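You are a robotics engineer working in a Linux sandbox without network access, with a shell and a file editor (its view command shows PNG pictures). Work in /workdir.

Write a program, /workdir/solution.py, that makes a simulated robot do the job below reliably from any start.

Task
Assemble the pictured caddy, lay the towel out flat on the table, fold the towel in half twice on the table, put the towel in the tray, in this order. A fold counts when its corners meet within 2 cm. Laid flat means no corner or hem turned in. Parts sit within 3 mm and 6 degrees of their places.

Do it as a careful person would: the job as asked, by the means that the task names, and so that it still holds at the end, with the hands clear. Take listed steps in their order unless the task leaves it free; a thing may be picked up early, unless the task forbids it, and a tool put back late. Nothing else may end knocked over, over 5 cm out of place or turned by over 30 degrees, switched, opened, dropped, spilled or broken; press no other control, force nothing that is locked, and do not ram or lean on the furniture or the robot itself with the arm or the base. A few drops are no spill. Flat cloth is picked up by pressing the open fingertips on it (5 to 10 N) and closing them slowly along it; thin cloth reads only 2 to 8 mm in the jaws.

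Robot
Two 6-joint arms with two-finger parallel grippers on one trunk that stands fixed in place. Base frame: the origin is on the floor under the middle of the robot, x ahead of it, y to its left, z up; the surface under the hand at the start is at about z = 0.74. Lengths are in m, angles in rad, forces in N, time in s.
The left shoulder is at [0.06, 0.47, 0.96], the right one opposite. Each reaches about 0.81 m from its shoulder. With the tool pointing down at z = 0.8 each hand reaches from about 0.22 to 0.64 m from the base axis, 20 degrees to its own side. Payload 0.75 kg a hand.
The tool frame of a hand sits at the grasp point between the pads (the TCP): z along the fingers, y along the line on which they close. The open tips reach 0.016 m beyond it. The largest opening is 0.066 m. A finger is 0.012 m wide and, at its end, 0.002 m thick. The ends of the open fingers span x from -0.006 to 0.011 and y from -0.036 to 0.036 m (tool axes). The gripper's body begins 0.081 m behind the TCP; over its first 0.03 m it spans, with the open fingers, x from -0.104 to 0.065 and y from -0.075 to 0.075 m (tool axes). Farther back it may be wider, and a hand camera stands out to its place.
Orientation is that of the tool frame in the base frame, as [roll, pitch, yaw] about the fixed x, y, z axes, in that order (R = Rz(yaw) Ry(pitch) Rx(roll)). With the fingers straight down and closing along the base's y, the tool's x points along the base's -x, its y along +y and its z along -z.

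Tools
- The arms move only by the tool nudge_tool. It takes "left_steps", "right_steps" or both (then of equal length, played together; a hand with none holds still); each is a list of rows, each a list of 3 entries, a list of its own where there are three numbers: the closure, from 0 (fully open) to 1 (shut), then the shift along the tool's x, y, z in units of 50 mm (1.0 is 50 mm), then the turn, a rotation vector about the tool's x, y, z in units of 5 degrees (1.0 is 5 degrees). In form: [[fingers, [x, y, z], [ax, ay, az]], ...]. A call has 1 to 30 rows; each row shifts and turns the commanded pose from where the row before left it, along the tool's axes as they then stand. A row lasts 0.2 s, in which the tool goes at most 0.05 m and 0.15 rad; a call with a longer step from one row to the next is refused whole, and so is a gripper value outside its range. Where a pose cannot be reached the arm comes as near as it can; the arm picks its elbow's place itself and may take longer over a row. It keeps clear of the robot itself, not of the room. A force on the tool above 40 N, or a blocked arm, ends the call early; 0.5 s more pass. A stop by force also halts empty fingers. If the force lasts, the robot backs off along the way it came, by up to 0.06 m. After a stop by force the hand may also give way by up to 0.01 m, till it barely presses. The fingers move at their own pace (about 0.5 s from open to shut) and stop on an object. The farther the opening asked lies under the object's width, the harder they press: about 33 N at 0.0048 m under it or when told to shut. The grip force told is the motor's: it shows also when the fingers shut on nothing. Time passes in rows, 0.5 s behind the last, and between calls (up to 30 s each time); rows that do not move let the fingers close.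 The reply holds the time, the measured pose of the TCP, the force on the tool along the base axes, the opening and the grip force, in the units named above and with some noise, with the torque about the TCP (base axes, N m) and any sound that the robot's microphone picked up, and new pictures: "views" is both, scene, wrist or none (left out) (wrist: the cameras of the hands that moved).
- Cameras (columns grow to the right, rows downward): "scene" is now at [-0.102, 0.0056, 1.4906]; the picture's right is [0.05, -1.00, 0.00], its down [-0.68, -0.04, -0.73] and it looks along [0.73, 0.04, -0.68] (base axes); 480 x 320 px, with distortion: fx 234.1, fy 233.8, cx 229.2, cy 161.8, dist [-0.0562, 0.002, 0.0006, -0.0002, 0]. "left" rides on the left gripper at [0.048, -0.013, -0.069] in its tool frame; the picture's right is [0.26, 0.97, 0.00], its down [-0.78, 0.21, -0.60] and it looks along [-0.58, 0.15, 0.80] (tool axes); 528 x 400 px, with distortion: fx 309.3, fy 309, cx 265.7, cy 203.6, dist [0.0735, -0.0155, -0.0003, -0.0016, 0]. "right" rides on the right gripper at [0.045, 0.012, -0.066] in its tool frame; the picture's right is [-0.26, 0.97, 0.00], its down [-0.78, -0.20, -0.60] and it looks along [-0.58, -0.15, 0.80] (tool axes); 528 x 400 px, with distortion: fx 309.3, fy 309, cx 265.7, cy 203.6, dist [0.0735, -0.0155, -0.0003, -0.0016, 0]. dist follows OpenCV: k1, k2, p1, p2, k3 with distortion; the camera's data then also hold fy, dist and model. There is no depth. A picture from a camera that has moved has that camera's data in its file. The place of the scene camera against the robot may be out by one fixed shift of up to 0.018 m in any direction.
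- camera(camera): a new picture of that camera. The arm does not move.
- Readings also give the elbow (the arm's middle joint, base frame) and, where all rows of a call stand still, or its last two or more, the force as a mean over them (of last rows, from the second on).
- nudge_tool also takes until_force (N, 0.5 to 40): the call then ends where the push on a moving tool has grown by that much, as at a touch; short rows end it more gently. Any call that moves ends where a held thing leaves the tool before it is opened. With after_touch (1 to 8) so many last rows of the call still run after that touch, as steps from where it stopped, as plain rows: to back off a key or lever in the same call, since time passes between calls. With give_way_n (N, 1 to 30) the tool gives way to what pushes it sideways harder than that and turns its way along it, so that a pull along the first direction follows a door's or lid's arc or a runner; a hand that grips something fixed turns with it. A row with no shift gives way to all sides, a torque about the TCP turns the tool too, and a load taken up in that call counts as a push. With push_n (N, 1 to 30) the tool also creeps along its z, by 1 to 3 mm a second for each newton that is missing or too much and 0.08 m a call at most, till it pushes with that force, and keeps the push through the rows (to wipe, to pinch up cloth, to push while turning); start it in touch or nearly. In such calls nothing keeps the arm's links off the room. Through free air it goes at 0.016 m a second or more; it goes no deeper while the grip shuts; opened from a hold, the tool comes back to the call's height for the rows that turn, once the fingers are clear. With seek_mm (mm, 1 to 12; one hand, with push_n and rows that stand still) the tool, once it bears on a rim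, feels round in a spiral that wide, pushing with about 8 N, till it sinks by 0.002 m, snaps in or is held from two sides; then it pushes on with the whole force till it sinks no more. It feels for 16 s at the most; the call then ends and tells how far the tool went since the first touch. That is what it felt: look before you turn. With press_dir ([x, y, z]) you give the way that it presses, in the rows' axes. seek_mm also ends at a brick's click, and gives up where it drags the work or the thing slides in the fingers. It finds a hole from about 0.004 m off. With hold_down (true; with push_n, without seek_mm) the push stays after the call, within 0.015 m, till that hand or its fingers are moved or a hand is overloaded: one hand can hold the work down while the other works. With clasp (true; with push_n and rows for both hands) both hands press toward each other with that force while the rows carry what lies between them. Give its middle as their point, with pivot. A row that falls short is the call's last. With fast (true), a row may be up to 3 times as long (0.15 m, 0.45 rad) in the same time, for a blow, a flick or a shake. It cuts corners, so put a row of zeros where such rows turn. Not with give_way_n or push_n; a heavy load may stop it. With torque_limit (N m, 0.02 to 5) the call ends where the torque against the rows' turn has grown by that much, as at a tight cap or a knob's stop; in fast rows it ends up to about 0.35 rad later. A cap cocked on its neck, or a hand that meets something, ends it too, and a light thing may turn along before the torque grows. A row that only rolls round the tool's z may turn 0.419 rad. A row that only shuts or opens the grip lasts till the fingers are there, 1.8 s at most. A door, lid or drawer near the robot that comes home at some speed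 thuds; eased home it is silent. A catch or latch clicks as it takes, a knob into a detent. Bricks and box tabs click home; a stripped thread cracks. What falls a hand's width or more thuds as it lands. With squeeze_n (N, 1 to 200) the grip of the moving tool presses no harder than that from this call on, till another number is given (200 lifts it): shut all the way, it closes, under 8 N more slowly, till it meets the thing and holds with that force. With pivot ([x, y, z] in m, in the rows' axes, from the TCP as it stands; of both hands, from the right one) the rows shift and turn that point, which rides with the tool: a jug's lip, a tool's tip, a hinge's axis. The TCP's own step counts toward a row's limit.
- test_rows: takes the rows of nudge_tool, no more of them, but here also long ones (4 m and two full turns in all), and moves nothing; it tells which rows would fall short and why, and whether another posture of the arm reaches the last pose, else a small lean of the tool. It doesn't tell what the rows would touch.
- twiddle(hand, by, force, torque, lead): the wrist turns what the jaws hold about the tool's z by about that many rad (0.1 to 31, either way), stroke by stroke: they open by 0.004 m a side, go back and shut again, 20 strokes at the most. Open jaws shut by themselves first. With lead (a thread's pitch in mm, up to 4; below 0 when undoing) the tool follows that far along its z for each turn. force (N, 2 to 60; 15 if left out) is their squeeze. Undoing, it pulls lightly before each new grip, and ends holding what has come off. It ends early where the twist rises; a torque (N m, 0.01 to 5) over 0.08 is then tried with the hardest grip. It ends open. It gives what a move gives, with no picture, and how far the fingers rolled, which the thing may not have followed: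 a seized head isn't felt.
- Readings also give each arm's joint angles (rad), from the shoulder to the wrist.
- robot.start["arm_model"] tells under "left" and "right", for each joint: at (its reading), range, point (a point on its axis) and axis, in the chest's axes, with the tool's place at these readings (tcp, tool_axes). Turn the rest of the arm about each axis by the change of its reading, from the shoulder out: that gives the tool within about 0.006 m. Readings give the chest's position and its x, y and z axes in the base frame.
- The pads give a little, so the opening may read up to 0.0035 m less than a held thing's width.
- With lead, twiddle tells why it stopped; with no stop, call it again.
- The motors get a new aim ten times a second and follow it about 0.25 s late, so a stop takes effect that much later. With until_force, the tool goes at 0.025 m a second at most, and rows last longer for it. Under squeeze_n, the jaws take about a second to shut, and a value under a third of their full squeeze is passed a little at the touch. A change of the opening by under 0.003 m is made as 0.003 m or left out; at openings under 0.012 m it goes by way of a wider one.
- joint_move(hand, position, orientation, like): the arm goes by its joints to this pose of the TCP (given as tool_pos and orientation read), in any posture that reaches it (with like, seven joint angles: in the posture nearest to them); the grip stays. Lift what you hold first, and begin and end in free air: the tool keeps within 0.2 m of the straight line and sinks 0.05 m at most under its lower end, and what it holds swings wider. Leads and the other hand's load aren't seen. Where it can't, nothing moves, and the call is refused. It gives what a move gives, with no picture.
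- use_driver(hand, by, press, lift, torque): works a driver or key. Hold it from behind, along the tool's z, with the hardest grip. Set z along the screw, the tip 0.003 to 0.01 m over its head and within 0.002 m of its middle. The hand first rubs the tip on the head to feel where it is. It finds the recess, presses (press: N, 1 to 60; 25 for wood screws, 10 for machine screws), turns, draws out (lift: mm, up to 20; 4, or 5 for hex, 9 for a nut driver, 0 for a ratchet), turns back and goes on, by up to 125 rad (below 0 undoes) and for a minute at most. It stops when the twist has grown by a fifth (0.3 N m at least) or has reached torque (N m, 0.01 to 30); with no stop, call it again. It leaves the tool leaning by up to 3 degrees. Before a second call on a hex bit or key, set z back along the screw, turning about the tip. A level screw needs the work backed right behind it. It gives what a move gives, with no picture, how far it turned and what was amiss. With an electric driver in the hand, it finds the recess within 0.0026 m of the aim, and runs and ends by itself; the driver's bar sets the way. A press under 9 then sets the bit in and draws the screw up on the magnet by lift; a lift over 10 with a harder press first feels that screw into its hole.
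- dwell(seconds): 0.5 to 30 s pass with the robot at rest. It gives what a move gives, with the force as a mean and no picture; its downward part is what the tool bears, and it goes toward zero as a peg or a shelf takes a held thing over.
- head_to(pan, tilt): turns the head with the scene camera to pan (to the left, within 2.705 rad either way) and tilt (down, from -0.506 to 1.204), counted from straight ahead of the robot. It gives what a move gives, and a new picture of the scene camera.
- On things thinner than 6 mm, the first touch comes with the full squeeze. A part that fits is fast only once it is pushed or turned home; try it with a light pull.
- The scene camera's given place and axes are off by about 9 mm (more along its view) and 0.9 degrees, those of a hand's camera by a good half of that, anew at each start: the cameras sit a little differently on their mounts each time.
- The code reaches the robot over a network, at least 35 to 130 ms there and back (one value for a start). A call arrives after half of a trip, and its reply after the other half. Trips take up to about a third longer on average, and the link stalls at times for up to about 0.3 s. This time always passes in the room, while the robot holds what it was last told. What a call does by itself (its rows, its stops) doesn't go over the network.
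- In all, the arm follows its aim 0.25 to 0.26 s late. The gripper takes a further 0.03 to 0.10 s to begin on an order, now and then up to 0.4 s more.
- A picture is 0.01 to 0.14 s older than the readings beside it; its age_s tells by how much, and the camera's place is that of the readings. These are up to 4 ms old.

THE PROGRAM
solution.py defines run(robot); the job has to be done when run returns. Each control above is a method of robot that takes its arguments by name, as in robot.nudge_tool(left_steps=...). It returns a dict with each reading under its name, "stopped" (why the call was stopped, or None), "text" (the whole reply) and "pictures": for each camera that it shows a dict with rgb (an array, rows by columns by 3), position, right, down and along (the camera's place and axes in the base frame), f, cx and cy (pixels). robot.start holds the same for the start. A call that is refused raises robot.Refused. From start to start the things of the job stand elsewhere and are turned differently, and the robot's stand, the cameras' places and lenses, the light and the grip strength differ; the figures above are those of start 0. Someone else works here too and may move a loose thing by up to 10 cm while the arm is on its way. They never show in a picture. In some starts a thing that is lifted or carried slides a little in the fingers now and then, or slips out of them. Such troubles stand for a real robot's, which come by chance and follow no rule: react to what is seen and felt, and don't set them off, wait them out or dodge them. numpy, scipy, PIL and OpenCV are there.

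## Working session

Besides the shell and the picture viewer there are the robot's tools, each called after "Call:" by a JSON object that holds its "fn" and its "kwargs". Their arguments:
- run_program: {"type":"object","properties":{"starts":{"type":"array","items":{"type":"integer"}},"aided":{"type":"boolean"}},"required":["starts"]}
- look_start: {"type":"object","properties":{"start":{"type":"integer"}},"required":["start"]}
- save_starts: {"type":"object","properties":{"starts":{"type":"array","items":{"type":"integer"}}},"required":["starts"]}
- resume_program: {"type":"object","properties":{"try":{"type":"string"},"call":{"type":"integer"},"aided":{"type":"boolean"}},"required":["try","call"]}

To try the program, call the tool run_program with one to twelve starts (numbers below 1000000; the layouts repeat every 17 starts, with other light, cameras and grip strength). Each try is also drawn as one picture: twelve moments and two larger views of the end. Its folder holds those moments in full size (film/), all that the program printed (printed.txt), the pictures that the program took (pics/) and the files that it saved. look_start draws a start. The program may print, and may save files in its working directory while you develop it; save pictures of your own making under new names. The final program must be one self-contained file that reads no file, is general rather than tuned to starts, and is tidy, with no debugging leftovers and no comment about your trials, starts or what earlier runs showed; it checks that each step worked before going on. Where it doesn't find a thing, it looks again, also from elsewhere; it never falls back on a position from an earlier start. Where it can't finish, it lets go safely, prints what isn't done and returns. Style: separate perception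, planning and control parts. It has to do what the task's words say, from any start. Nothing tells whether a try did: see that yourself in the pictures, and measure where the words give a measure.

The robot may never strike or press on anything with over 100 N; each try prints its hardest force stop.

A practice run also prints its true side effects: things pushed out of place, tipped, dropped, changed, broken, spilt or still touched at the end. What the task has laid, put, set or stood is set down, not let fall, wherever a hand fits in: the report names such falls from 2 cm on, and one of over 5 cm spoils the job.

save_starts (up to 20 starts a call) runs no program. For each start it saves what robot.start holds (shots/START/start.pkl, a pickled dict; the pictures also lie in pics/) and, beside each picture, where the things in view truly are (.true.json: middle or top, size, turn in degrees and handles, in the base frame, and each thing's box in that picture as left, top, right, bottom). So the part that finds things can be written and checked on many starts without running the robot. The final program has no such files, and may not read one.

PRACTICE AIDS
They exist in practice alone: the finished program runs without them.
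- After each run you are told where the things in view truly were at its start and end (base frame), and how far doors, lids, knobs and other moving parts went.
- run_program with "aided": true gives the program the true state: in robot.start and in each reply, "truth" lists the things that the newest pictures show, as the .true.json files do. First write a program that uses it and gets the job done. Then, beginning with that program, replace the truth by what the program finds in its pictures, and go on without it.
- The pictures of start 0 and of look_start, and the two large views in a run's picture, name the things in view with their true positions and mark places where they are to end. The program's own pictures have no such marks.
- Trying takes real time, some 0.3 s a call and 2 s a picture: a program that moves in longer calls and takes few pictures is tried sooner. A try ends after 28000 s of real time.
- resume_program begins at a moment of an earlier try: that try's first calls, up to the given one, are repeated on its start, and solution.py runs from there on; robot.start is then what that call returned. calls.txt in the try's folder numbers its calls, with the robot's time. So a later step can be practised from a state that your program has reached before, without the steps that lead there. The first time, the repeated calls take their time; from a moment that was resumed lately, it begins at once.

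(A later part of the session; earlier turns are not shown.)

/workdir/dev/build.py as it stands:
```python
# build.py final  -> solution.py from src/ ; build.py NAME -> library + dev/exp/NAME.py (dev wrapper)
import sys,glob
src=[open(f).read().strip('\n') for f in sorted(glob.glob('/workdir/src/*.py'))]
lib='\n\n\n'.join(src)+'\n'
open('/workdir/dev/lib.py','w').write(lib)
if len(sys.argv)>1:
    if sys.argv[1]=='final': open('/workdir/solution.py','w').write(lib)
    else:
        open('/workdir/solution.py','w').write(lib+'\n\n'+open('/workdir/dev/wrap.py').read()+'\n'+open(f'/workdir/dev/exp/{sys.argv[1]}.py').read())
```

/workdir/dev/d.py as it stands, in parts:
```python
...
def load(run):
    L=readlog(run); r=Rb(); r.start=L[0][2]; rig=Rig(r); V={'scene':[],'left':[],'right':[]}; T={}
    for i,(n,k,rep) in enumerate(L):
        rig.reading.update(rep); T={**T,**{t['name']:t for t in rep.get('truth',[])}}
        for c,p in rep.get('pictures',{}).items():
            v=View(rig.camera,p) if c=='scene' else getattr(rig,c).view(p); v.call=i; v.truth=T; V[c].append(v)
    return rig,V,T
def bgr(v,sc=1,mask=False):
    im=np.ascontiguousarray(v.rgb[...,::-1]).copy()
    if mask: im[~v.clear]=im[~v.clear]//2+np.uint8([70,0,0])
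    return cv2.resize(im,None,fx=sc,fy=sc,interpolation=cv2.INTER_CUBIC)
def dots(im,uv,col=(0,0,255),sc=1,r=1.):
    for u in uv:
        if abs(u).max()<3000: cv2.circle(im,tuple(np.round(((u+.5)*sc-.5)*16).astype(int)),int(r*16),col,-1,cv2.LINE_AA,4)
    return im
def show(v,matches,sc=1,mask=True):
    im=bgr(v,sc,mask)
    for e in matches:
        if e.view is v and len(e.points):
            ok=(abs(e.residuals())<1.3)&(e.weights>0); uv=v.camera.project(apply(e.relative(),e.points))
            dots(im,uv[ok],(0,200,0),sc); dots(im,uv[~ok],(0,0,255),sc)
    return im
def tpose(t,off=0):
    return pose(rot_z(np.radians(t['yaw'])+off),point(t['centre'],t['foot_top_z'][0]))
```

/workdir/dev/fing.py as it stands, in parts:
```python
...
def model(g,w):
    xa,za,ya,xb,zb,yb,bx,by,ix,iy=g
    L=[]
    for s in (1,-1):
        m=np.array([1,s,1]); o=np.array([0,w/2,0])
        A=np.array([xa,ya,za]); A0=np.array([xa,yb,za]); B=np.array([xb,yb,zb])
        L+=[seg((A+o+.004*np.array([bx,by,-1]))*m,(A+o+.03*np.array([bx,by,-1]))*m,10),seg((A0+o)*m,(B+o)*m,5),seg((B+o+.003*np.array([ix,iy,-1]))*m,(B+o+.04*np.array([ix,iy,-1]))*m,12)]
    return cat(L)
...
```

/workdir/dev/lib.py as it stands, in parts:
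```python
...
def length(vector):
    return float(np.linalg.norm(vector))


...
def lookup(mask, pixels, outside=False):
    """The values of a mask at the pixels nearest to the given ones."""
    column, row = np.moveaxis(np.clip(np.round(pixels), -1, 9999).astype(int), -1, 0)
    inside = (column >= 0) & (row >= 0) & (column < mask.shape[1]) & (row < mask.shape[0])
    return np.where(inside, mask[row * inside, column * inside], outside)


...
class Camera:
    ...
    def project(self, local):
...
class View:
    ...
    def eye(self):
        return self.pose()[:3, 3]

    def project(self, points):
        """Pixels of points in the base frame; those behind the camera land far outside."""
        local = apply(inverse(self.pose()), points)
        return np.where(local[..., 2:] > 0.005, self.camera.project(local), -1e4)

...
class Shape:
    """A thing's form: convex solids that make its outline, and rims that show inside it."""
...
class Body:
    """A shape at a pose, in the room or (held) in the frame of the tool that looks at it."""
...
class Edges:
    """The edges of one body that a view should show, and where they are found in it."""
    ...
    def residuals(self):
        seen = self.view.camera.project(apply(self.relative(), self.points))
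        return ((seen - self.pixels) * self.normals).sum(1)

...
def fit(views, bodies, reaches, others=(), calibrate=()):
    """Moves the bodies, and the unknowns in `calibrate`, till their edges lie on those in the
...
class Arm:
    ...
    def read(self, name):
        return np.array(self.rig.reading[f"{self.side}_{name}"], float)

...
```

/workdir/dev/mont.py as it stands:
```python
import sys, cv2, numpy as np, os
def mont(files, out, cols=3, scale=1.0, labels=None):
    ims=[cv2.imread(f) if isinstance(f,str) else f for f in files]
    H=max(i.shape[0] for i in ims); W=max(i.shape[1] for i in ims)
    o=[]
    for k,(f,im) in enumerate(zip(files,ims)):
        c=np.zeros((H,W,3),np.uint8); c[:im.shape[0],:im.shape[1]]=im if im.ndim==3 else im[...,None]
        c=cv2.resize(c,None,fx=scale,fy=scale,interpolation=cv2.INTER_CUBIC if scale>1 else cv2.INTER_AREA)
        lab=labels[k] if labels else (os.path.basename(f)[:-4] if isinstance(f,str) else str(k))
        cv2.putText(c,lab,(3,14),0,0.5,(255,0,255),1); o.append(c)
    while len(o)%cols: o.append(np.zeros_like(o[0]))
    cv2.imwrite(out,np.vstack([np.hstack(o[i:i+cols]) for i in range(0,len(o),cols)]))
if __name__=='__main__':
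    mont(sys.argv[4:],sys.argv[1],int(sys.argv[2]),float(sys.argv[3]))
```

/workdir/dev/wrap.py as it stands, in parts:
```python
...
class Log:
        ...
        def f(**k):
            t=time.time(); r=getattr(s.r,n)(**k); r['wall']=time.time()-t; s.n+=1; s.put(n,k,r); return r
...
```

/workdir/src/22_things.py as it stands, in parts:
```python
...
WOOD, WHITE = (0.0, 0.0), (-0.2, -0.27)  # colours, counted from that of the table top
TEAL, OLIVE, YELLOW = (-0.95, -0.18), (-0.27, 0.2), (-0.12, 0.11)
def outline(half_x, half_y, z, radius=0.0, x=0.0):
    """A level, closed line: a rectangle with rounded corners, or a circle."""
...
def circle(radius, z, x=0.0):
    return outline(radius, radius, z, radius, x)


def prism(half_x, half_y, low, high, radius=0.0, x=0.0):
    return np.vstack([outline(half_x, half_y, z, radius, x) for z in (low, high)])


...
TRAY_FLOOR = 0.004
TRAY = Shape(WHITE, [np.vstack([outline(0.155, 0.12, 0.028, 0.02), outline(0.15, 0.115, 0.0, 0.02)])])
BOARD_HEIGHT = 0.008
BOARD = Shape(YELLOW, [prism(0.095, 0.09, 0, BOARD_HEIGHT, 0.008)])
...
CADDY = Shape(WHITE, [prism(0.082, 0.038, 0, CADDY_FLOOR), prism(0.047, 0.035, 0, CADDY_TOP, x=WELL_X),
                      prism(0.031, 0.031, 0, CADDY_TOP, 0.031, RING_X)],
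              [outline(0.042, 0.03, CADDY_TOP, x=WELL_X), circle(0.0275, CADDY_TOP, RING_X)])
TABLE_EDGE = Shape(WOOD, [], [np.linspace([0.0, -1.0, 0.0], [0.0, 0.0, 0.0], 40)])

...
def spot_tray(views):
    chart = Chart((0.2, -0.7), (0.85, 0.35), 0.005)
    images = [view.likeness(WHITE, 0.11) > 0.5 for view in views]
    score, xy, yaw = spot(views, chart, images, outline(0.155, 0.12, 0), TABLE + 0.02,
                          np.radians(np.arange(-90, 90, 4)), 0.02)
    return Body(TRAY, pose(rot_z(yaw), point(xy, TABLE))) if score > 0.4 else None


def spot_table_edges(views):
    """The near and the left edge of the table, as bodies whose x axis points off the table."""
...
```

View /workdir/view/a.png

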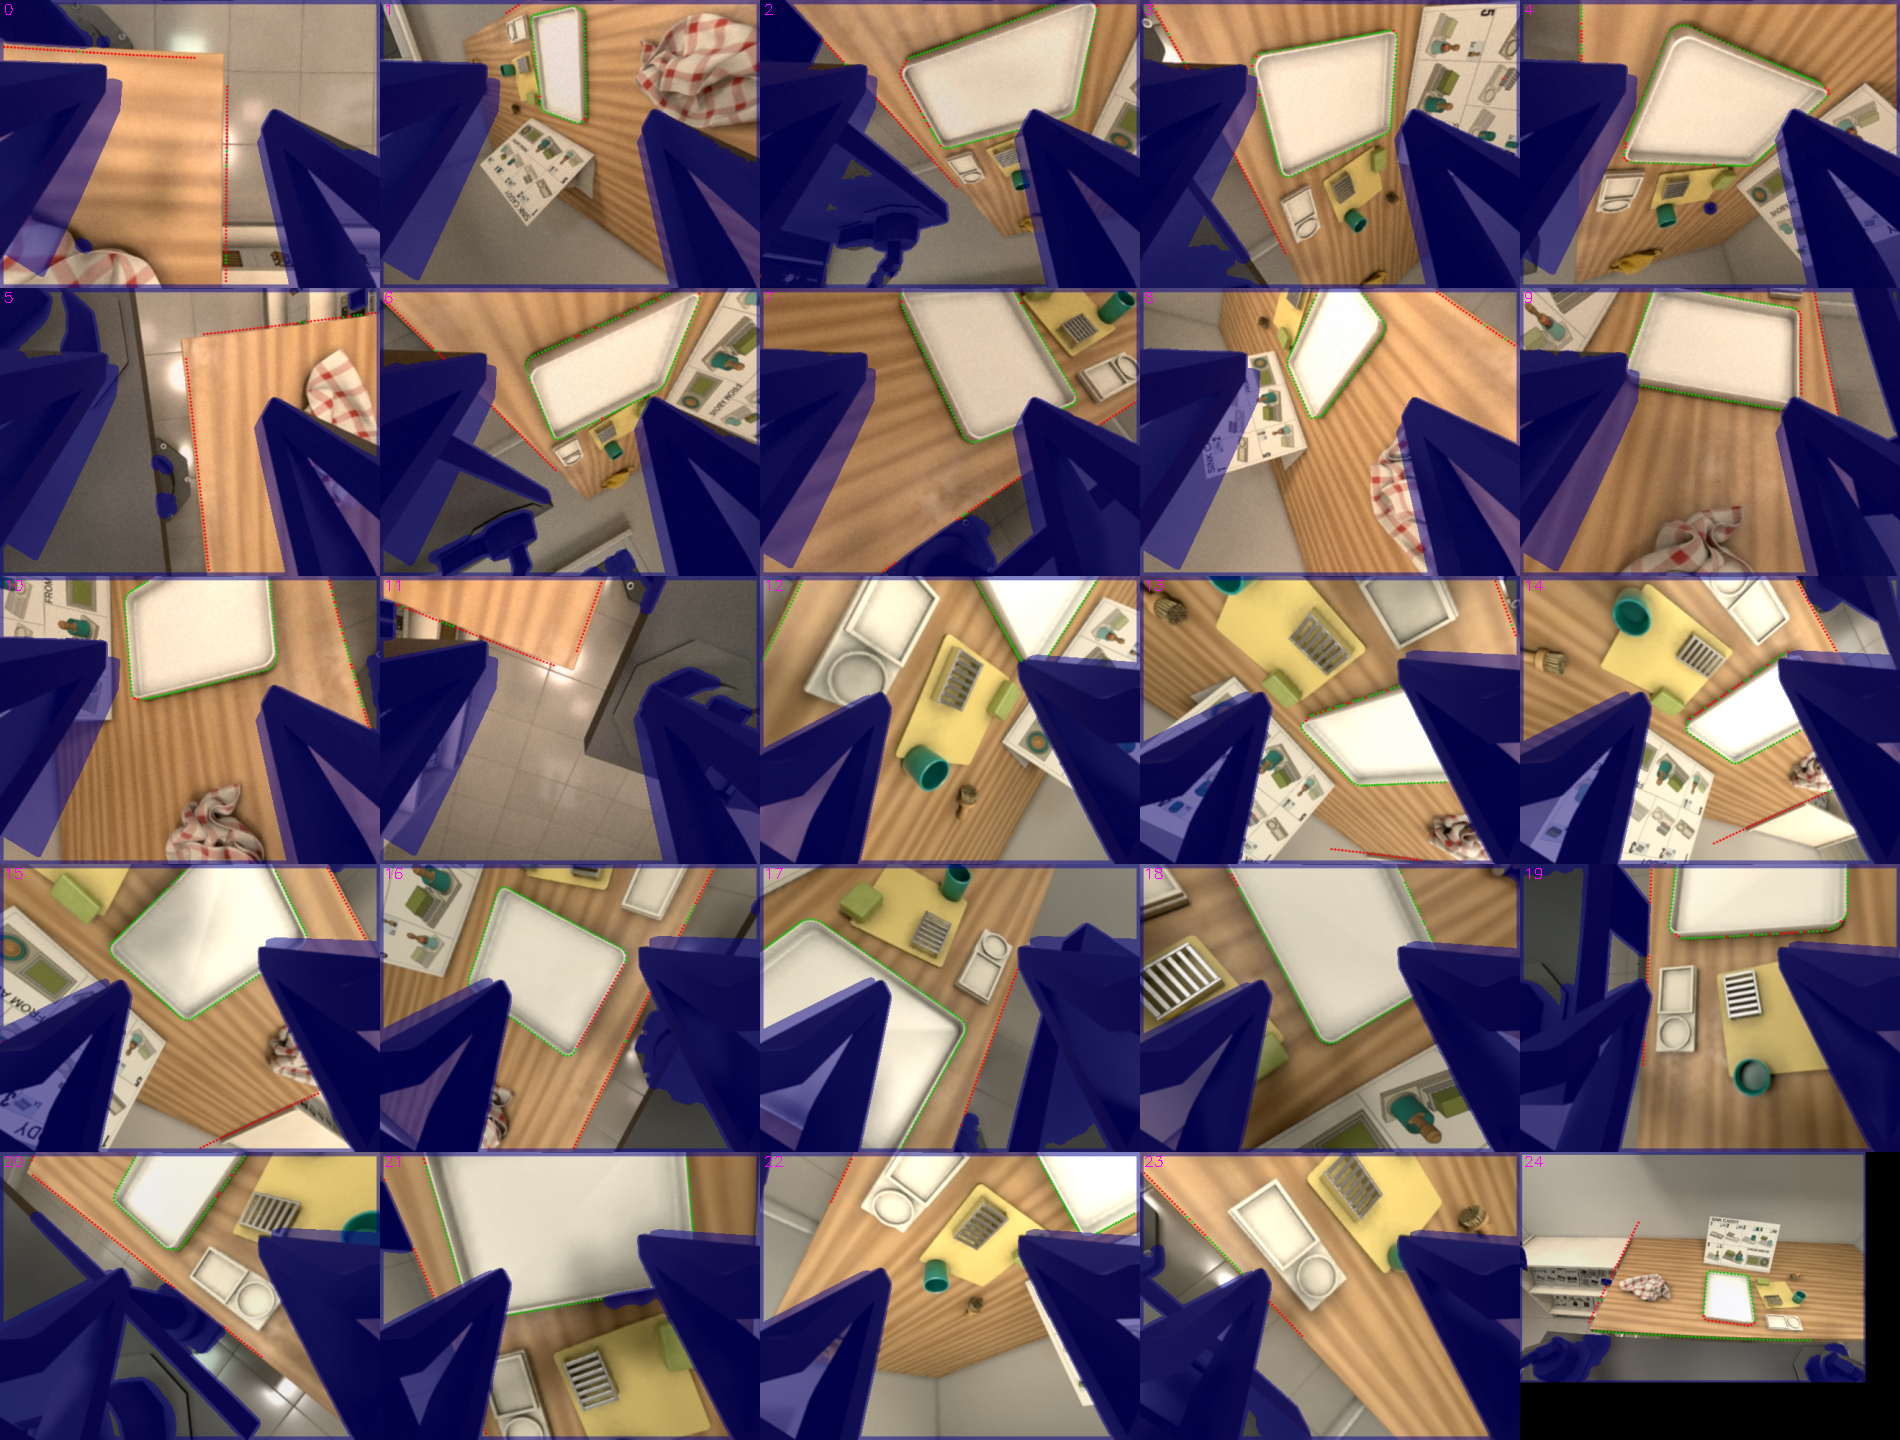

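```bash
cd /workdir/src; sed -i 's/np.linspace(\[0.0, -1.0, 0.0\], \[0.0, 0.0, 0.0\], 40)/np.linspace([0.0, 0.0, 0.0], [0.0, -1.0, 0.0], 40)/' 22_things.py; cd ../dev; python3 build.py; cat > t.py <<'E'
from d import *
import lib
D=[]
for run in sys.argv[1:]:
    rig,V,T=load(run); t=time.time()
    sv=V['scene'][1]; tray=spot_tray([sv]); near,left=spot_table_edges([sv])
    views=V['left'][2:]+V['right'][2:]; U=rig.left.model.unknowns+rig.right.model.unknowns
    M=fit(views,[tray],[48,40,28,18,10],calibrate=U)
    near,left=spot_table_edges(views)
    M=fit(views,[tray,near,left],[14,9,6,4,3,2,2],calibrate=U)
    print(run,round(time.time()-t,1),tray.support,near.support,left.support,(tray.place-T['tray']['centre'])*1000,np.degrees(tray.yaw)-T['tray']['yaw'],near.place,np.degrees(near.yaw),left.place,np.degrees(left.yaw))
    D.append((rig,views,[tray,near,left],U))
def cost(p):
    a,b,h,r,i,r2,z0=p; TRAY.solids=[np.vstack([outline(a,b,h,r),outline(a-i,b-i,z0,r2)])]; c=0
    for rig,views,B,U in D[:3]:
        M=fit(views,B,[3,3],calibrate=U); r_=np.concatenate([np.where(e.weights>0,e.residuals(),3) for e in M if len(e.points) and e.body is B[0]]); c+=np.mean(np.log(1+(r_/.6)**2))
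    return c
p=np.array([.155,.12,.028,.02,.005,.02,0]); best=cost(p); print(best)
for step in (.004,.002,.001,.0005):
  for j in (3,4,5,2,1,0):
    for s in (1,-1):
        imp=False
        while True:
            q=p.copy(); q[j]+=s*step*(1 if j>2 else .5); c=cost(q)
            if c<best-.003: best,p,imp=c,q,True
            else: break
        if imp: break
  print(step,p*1000,best,flush=True)
cost(p)
for rig,views,B,U in D:
    M=fit(views,B,[3,3],calibrate=U); print([b.support for b in B])
    for a in (rig.left,rig.right):
        m=a.model; print('  ',np.degrees(m.offsets.value).round(1),np.degrees(m.stand.value[:3]).round(2),(m.stand.value[3:]*1000).round(1),np.degrees(m.mount.value[:3]).round(2),(m.mount.value[3:]*1000).round(1))
    print('   med',np.median(abs(np.concatenate([e.residuals() for e in M if len(e.points)]))))
mont([show(v,M,1,False) for v in views[::3]],'../view/a.png',4,.9)
E
python3 t.py 008_start3 008_start8 008_start13 008_start0
```

```text
008_start3 2.0 0.901846452866861 0.8148148148148148 0.8333333333333334 [  0.566   4.271 -14.   ] 90.02550100795906 [ 0.249 -0.456  0.74 ] -179.5635180637302 [0.288 0.592 0.74 ] 89.70061743804415
008_start8 2.1 0.8199617956064947 0.9181286549707602 0.7969348659003831 [  2.885   4.43  -14.   ] 90.55658106640769 [ 0.249 -0.508  0.74 ] -179.96522587872707 [0.292 0.541 0.74 ] 89.45881909574467
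008_start13 2.1 0.7922848664688428 0.934402332361516 0.8419117647058824 [ -5.813   0.351 -14.   ] 89.24816247176729 [ 0.238 -0.572  0.74 ] 179.68257979424664 [0.28  0.485 0.74 ] 89.51278000806631
008_start0 2.1 0.900408580183861 0.9067017082785808 0.816793893129771 [ -6.603  -1.122 -14.   ] 89.70232582221533 [ 0.239 -0.552  0.74 ] 179.87137521246913 [0.28  0.483 0.74 ] 89.83668684439978
2.304864138971589
0.004 [155. 120.  26.  24.   1.  24.   0.] 1.9488153445076395
0.002 [155. 120.  25.  22.   1.  20.   0.] 1.7765727198237613
0.001 [155.  120.   25.5  20.    1.   20.    0. ] 1.7457016547547712
0.0005 [155.   120.25  25.5   20.     1.    20.     0.  ] 1.7384895264994236
[0.9480077745383868, 0.611764705882353, 0.8850574712643678]
   [-0.1  0.   0.1  3.  -0.  -0.3] [ 0.34  0.14 -0.51] [ 0.4 -2.4 -0.9] [0.03 0.22 0.09] [-1.5 -2.1  8.3]
   [ 0.2  0.3 -0.1 -1.7 -1.9 -1.6] [0.09 0.09 0.72] [-0.2  2.6 -0.7] [-0.11  0.12  0.07] [-7.1 -1.6 -3.3]
   med 0.3441835398890224
[0.8773674242424242, 0.7220588235294118, 0.8282442748091603]
   [-0.2 -0.4 -0.5  3.1 -2.2  1.6] [ 0.43  1.16 -0.8 ] [-3.   2.2  1.1] [-0.51  0.23  0.16] [-0.2  3.3 -4.9]
   [-0.3 -0.1 -1.   5.8  1.3 -1.5] [ 0.35  0.74 -1.23] [ 4.  -3.  -1.5] [0.65 0.02 0.  ] [ 3.  -1.9  3.2]
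   med 0.4238790911960904
[0.89198606271777, 0.8223201174743024, 0.8523985239852399]
   [-0.2 -0.2 -0.2  1.7 -1.1  1.7] [ 0.1   0.54 -0.72] [-3.   1.2 -2. ] [ 0.01 -0.14  0.  ] [-1.8 -4.7  4.1]
   [-0.3 -0.4 -0.5  2.9  3.  -0.3] [ 0.3   1.19 -1.12] [ 3.8 -1.7 -0.8] [ 0.16 -0.09 -0.09] [ 1.1 -6.5 -2. ]
   med 0.32542661330383416
[0.9416539827498731, 0.8169761273209549, 0.8053435114503816]
   [-0.   0.2  0.3 -0.5  0.4  0.7] [ 0.12  0.07 -0.07] [1.1 1.2 1.1] [ 0.21 -0.09 -0.05] [1.  4.8 6.3]
   [ 0.2 -0.6 -0.6 -2.8  1.6 -0.2] [-0.07  1.5   0.63] [-0.2 -1.1  0.4] [-0.21 -0.21 -0.12] [  0.4   2.7 -16.2]
   med 0.34836850928313434
```

View /workdir/view/a.png

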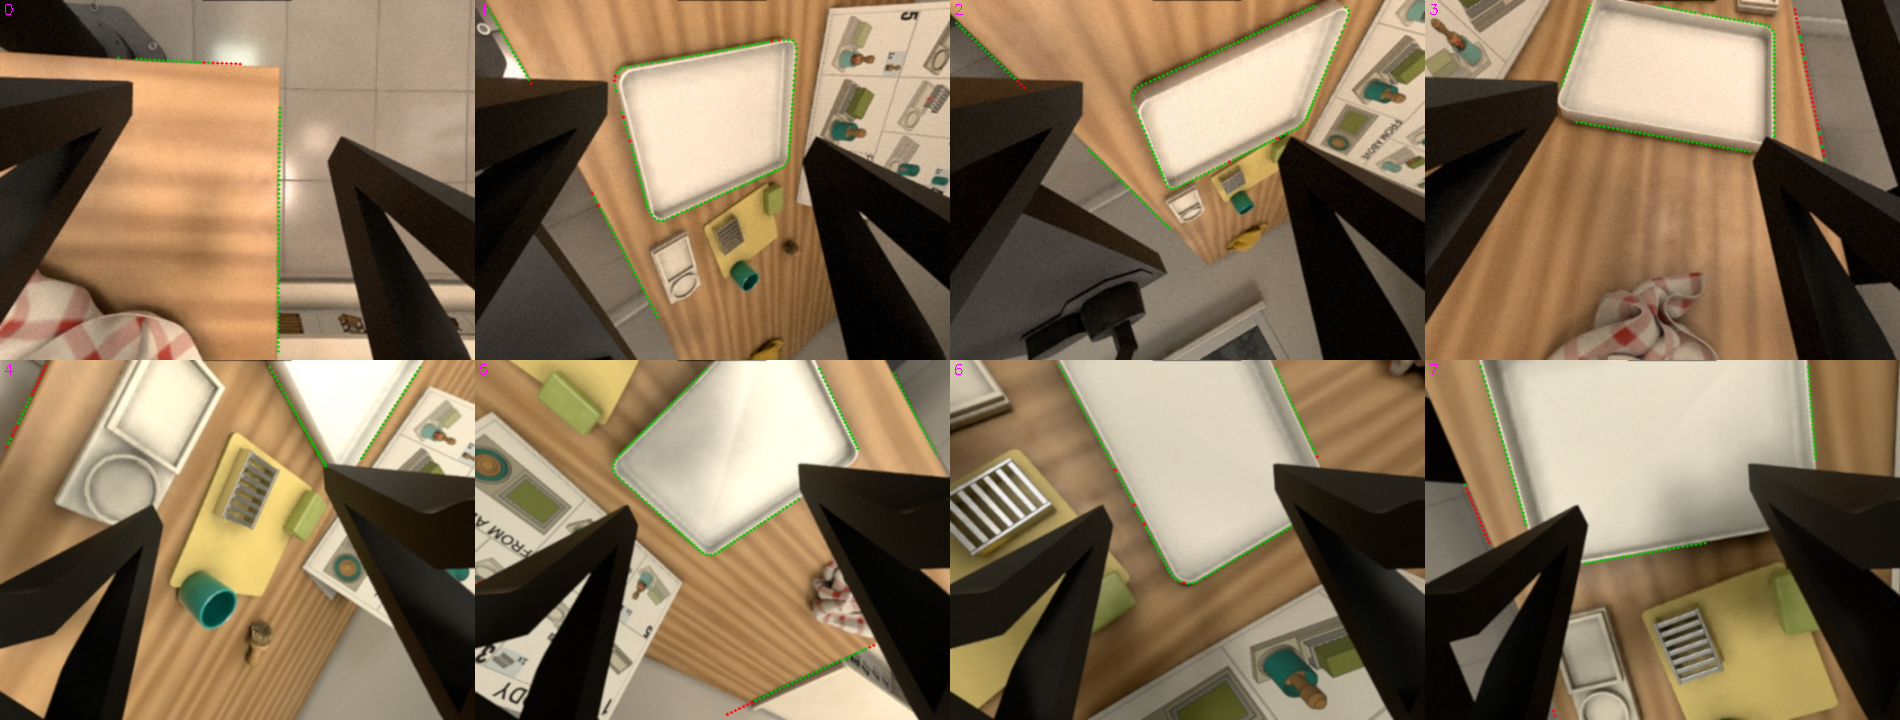

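```bash
cd /workdir/src; python3 - <<'E'
s=open('22_things.py').read()
s=s.replace("""TRAY = Shape(WHITE, [np.vstack([outline(0.155, 0.12, 0.028, 0.02), outline(0.15, 0.115, 0.0, 0.02)])])
""","""TRAY = Shape(WHITE, [np.vstack([outline(0.155, 0.12, 0.026, 0.02), outline(0.154, 0.119, 0.0, 0.02)])])
""")
s=s.replace("""TABLE_EDGE =""","""CUP = Shape(TEAL, [prism(0.026, 0.026, 0, 0.05, 0.026)])
SOAP = Shape(OLIVE, [np.vstack([prism(0.034, 0.022, 0.003, 0.021, 0.003), prism(0.031, 0.019, 0, 0.024)])])
GRID = Shape(None, [prism(0.04, 0.028, 0, 0.02)])
TABLE_EDGE =""")
open('22_things.py','w').write(s)
E
cd ../dev; python3 build.py; cat > t2.py <<'E'
from d import *
SH={'sink caddy':CADDY,'yellow soap board':BOARD,'brush cup':CUP,'olive soap':SOAP,'soap grid':GRID,'tray':TRAY}
def truthbodies(T,sp=(1e-5,1e-5,.005,.0003,.0003,1e-6)):
    return {n:Body(s,tpose(T[n],np.pi/2 if n=='tray' else 0),sp if T[n]['tilt']<2 else Body.FREE) for n,s in SH.items()}
if __name__=='__main__':
  D=[]
  for run in ('007_start0','007_start8','007_start10','007_start18'):
    rig,V,T=load(run); B=truthbodies(T); views=V['right'][14:]+V['right'][:1]; U=rig.right.model.unknowns
    fit(views,[B['tray']],[48,40,28,18,10],list(B.values())[:0],U)
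    main=[B[k] for k in B if k!='soap grid']
    M=fit(views,main,[20,14,9,6,4,3,2,2],[B['soap grid']],U); D.append((rig,V,views,B,main,U))
    m=rig.right.model; print(run,{k[:9]:round(b.support,2) for k,b in B.items()},np.degrees(m.offsets.value).round(1),np.degrees(m.stand.value[:3]).round(2),(m.stand.value[3:]*1000).round(1),np.degrees(m.mount.value[:3]).round(2),(m.mount.value[3:]*1000).round(1))
    print('   ',[(v.call,round(v.width,3)) for v in V['right'][:14]])
  pickle.dump(D,open('D7.pkl','wb'))
  mont([show(v,M,1,False) for v in views[::2]][:12],'../view/a.png',4,.9)
E
python3 t2.py
```

```text
007_start0 {'sink cadd': 0.84, 'yellow so': 0.93, 'brush cup': 0.58, 'olive soa': 0.61, 'soap grid': 0.0, 'tray': 0.7} [ 0.1 -0.5 -0.1 -2.8  1.3 -0.3] [-0.58  0.87  0.48] [5.  4.1 1. ] [ 0.05 -0.21 -0.18] [  0.4   5.3 -18.7]
    [(0, 0.066), (3, 0.066), (4, 0.05), (5, 0.033), (6, 0.017), (7, 0.0), (8, 0.066), (13, 0.0), (19, 0.0), (25, 0.0), (31, 0.0), (37, 0.0), (43, 0.0), (49, 0.0)]
007_start8 {'sink cadd': 0.8, 'yellow so': 0.79, 'brush cup': 0.72, 'olive soa': 0.63, 'soap grid': 0.0, 'tray': 0.73} [-0.4 -0.1 -0.5  5.9  1.  -1.4] [-0.09  0.67 -1.41] [ 1.4 -4.8  0.6] [ 0.71  0.11 -0.05] [ 3.3 -0.4 -1.2]
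    [(0, 0.066), (3, 0.066), (4, 0.05), (5, 0.033), (6, 0.017), (7, 0.0), (8, 0.066), (13, 0.0), (19, 0.0), (25, 0.0), (31, 0.0), (37, 0.0), (43, 0.0), (49, 0.0)]
007_start10 {'sink cadd': 0.85, 'yellow so': 0.64, 'brush cup': 0.64, 'olive soa': 0.33, 'soap grid': 0.0, 'tray': 0.62} [-0.1 -0.1  0.6  0.3  0.9 -2.5] [-0.07  0.86 -0.28] [8.5 0.3 4.7] [ 0.44 -0.04 -0.06] [ 2.6  1.1 -2.9]
    [(0, 0.066), (3, 0.066), (4, 0.05), (5, 0.033), (6, 0.017), (7, 0.0), (8, 0.066), (13, 0.0), (19, 0.0), (25, 0.0), (31, 0.0), (37, 0.0), (43, 0.0), (49, 0.0)]
007_start18 {'sink cadd': 0.83, 'yellow so': 0.65, 'brush cup': 0.67, 'olive soa': 0.49, 'soap grid': 0.0, 'tray': 0.76} [-0.2  1.2  0.   2.2  1.5  1.6] [-0.28 -1.07 -0.69] [ 5.9 -0.6  0.3] [-0.24 -0.34 -0.17] [ 2.9 -3.9  4.9]
    [(0, 0.066), (3, 0.066), (4, 0.05), (5, 0.033), (6, 0.017), (7, 0.0), (8, 0.066), (13, 0.0), (19, 0.0), (25, 0.0), (31, 0.0), (37, 0.0), (43, 0.0), (49, 0.0)]
```

View /workdir/view/a.png

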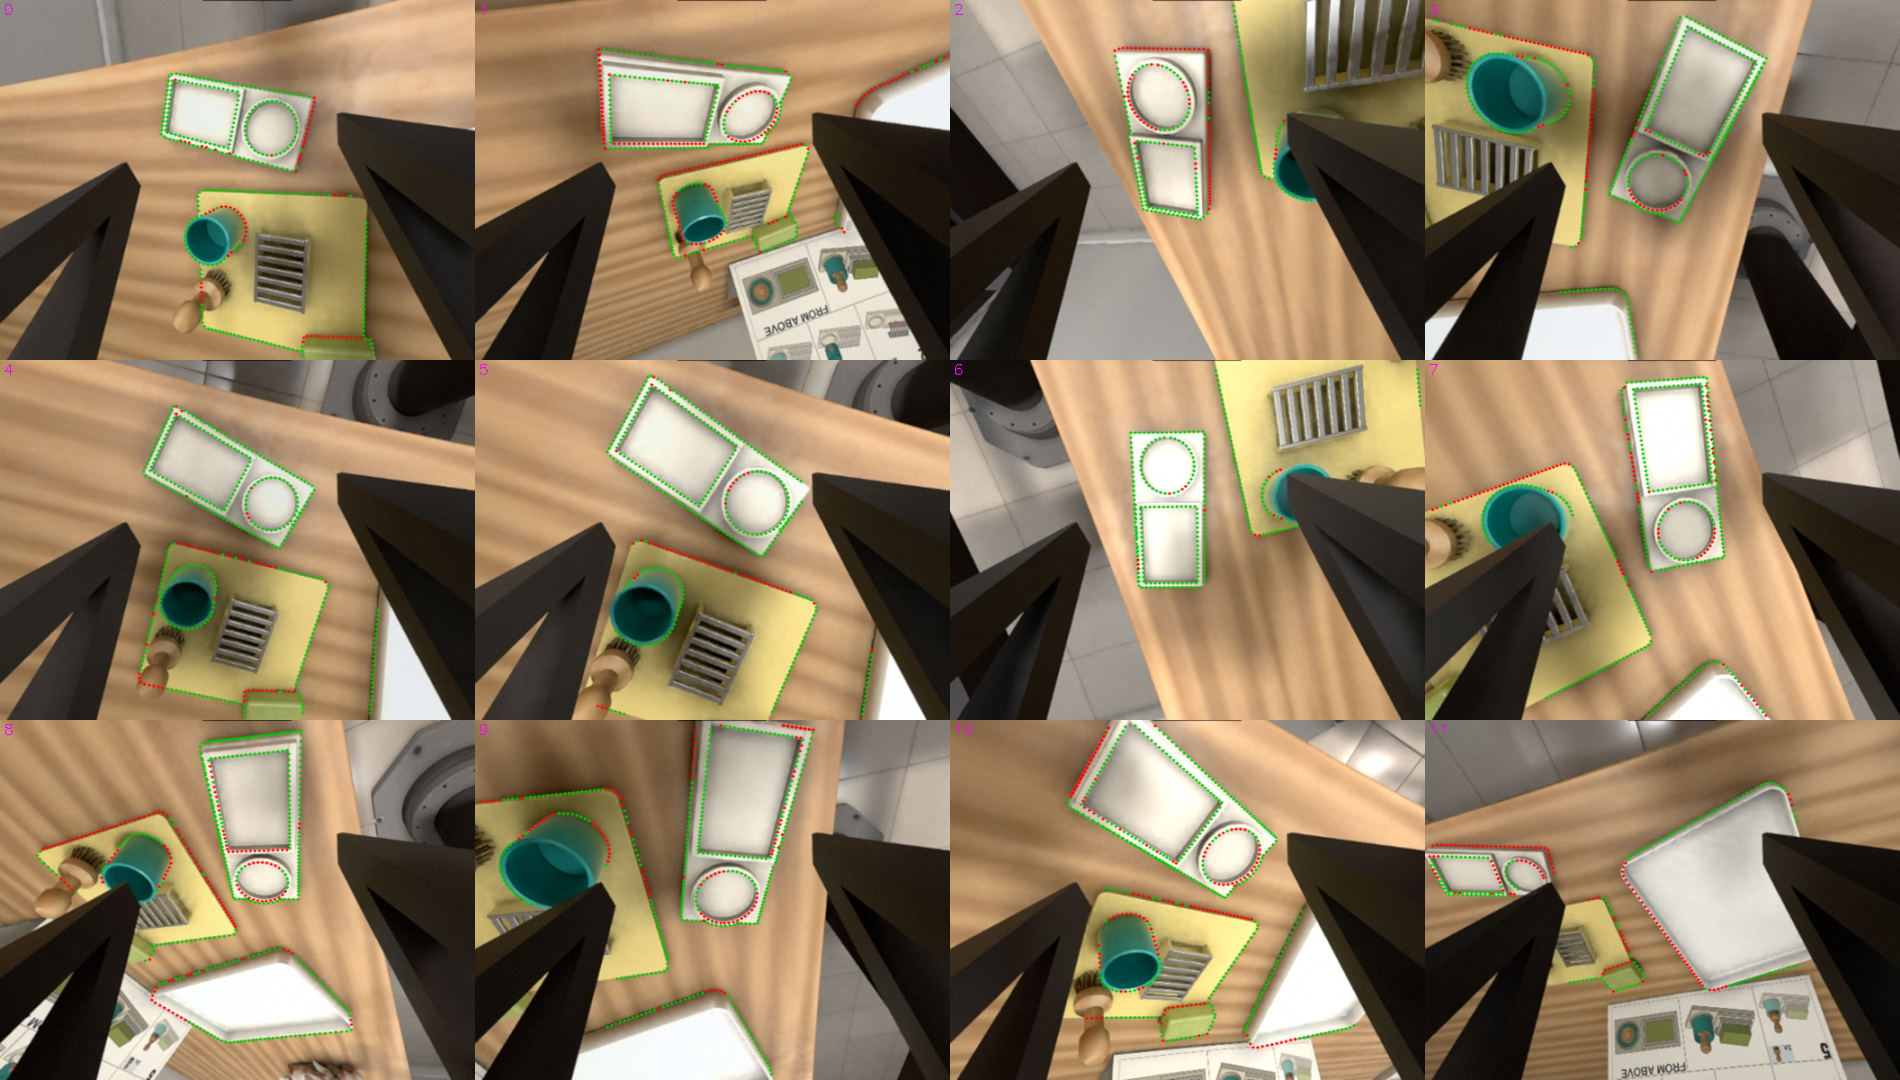

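```bash
cd /workdir/dev; cat >> d.py <<'E'
def crop(v,P,half,sc):
    u=v.project(np.array(P,float)); M=np.float32([[sc,0,(half-u[0]+.5)*sc-.5],[0,sc,(half-u[1]+.5)*sc-.5]])
    return cv2.warpAffine(bgr(v),M,(int(2*half*sc),)*2,flags=cv2.INTER_CUBIC),lambda uv:uv@M[:,:2].T+M[:,2]
def bestviews(views,P,n,r=.03):
    sc=[]
    for v in views:
        uv=v.project(np.array(P)+circle(r,0)); sc.append(lookup(v.clear,uv).mean()**4/length(v.eye()-P))
    return [views[i] for i in np.argsort(sc)[::-1][:n]]
E
cat > t.py <<'E'
from t2 import *
D=pickle.load(open('D7.pkl','rb')); ims=[]
for n in ('brush cup','olive soap','soap grid','sink caddy'):
  for rig,V,views,B,main,U in D:
    b=B[n]; P=b.place+[0,0,.02]
    for v in bestviews(views,P,1,.045 if n!='sink caddy' else .08):
        half=(.05 if n!='sink caddy' else .08)*309/length(v.eye()-P); im,f=crop(v,P,half,225/half)
        e=Edges(v,b,[],8); dots(im,f(e.pixels),(0,0,255),1,1); ims.append(im[:448,:448])
mont(ims,'../view/a.png',4,1)
E
python3 t.py
```

```text
(no output)
```

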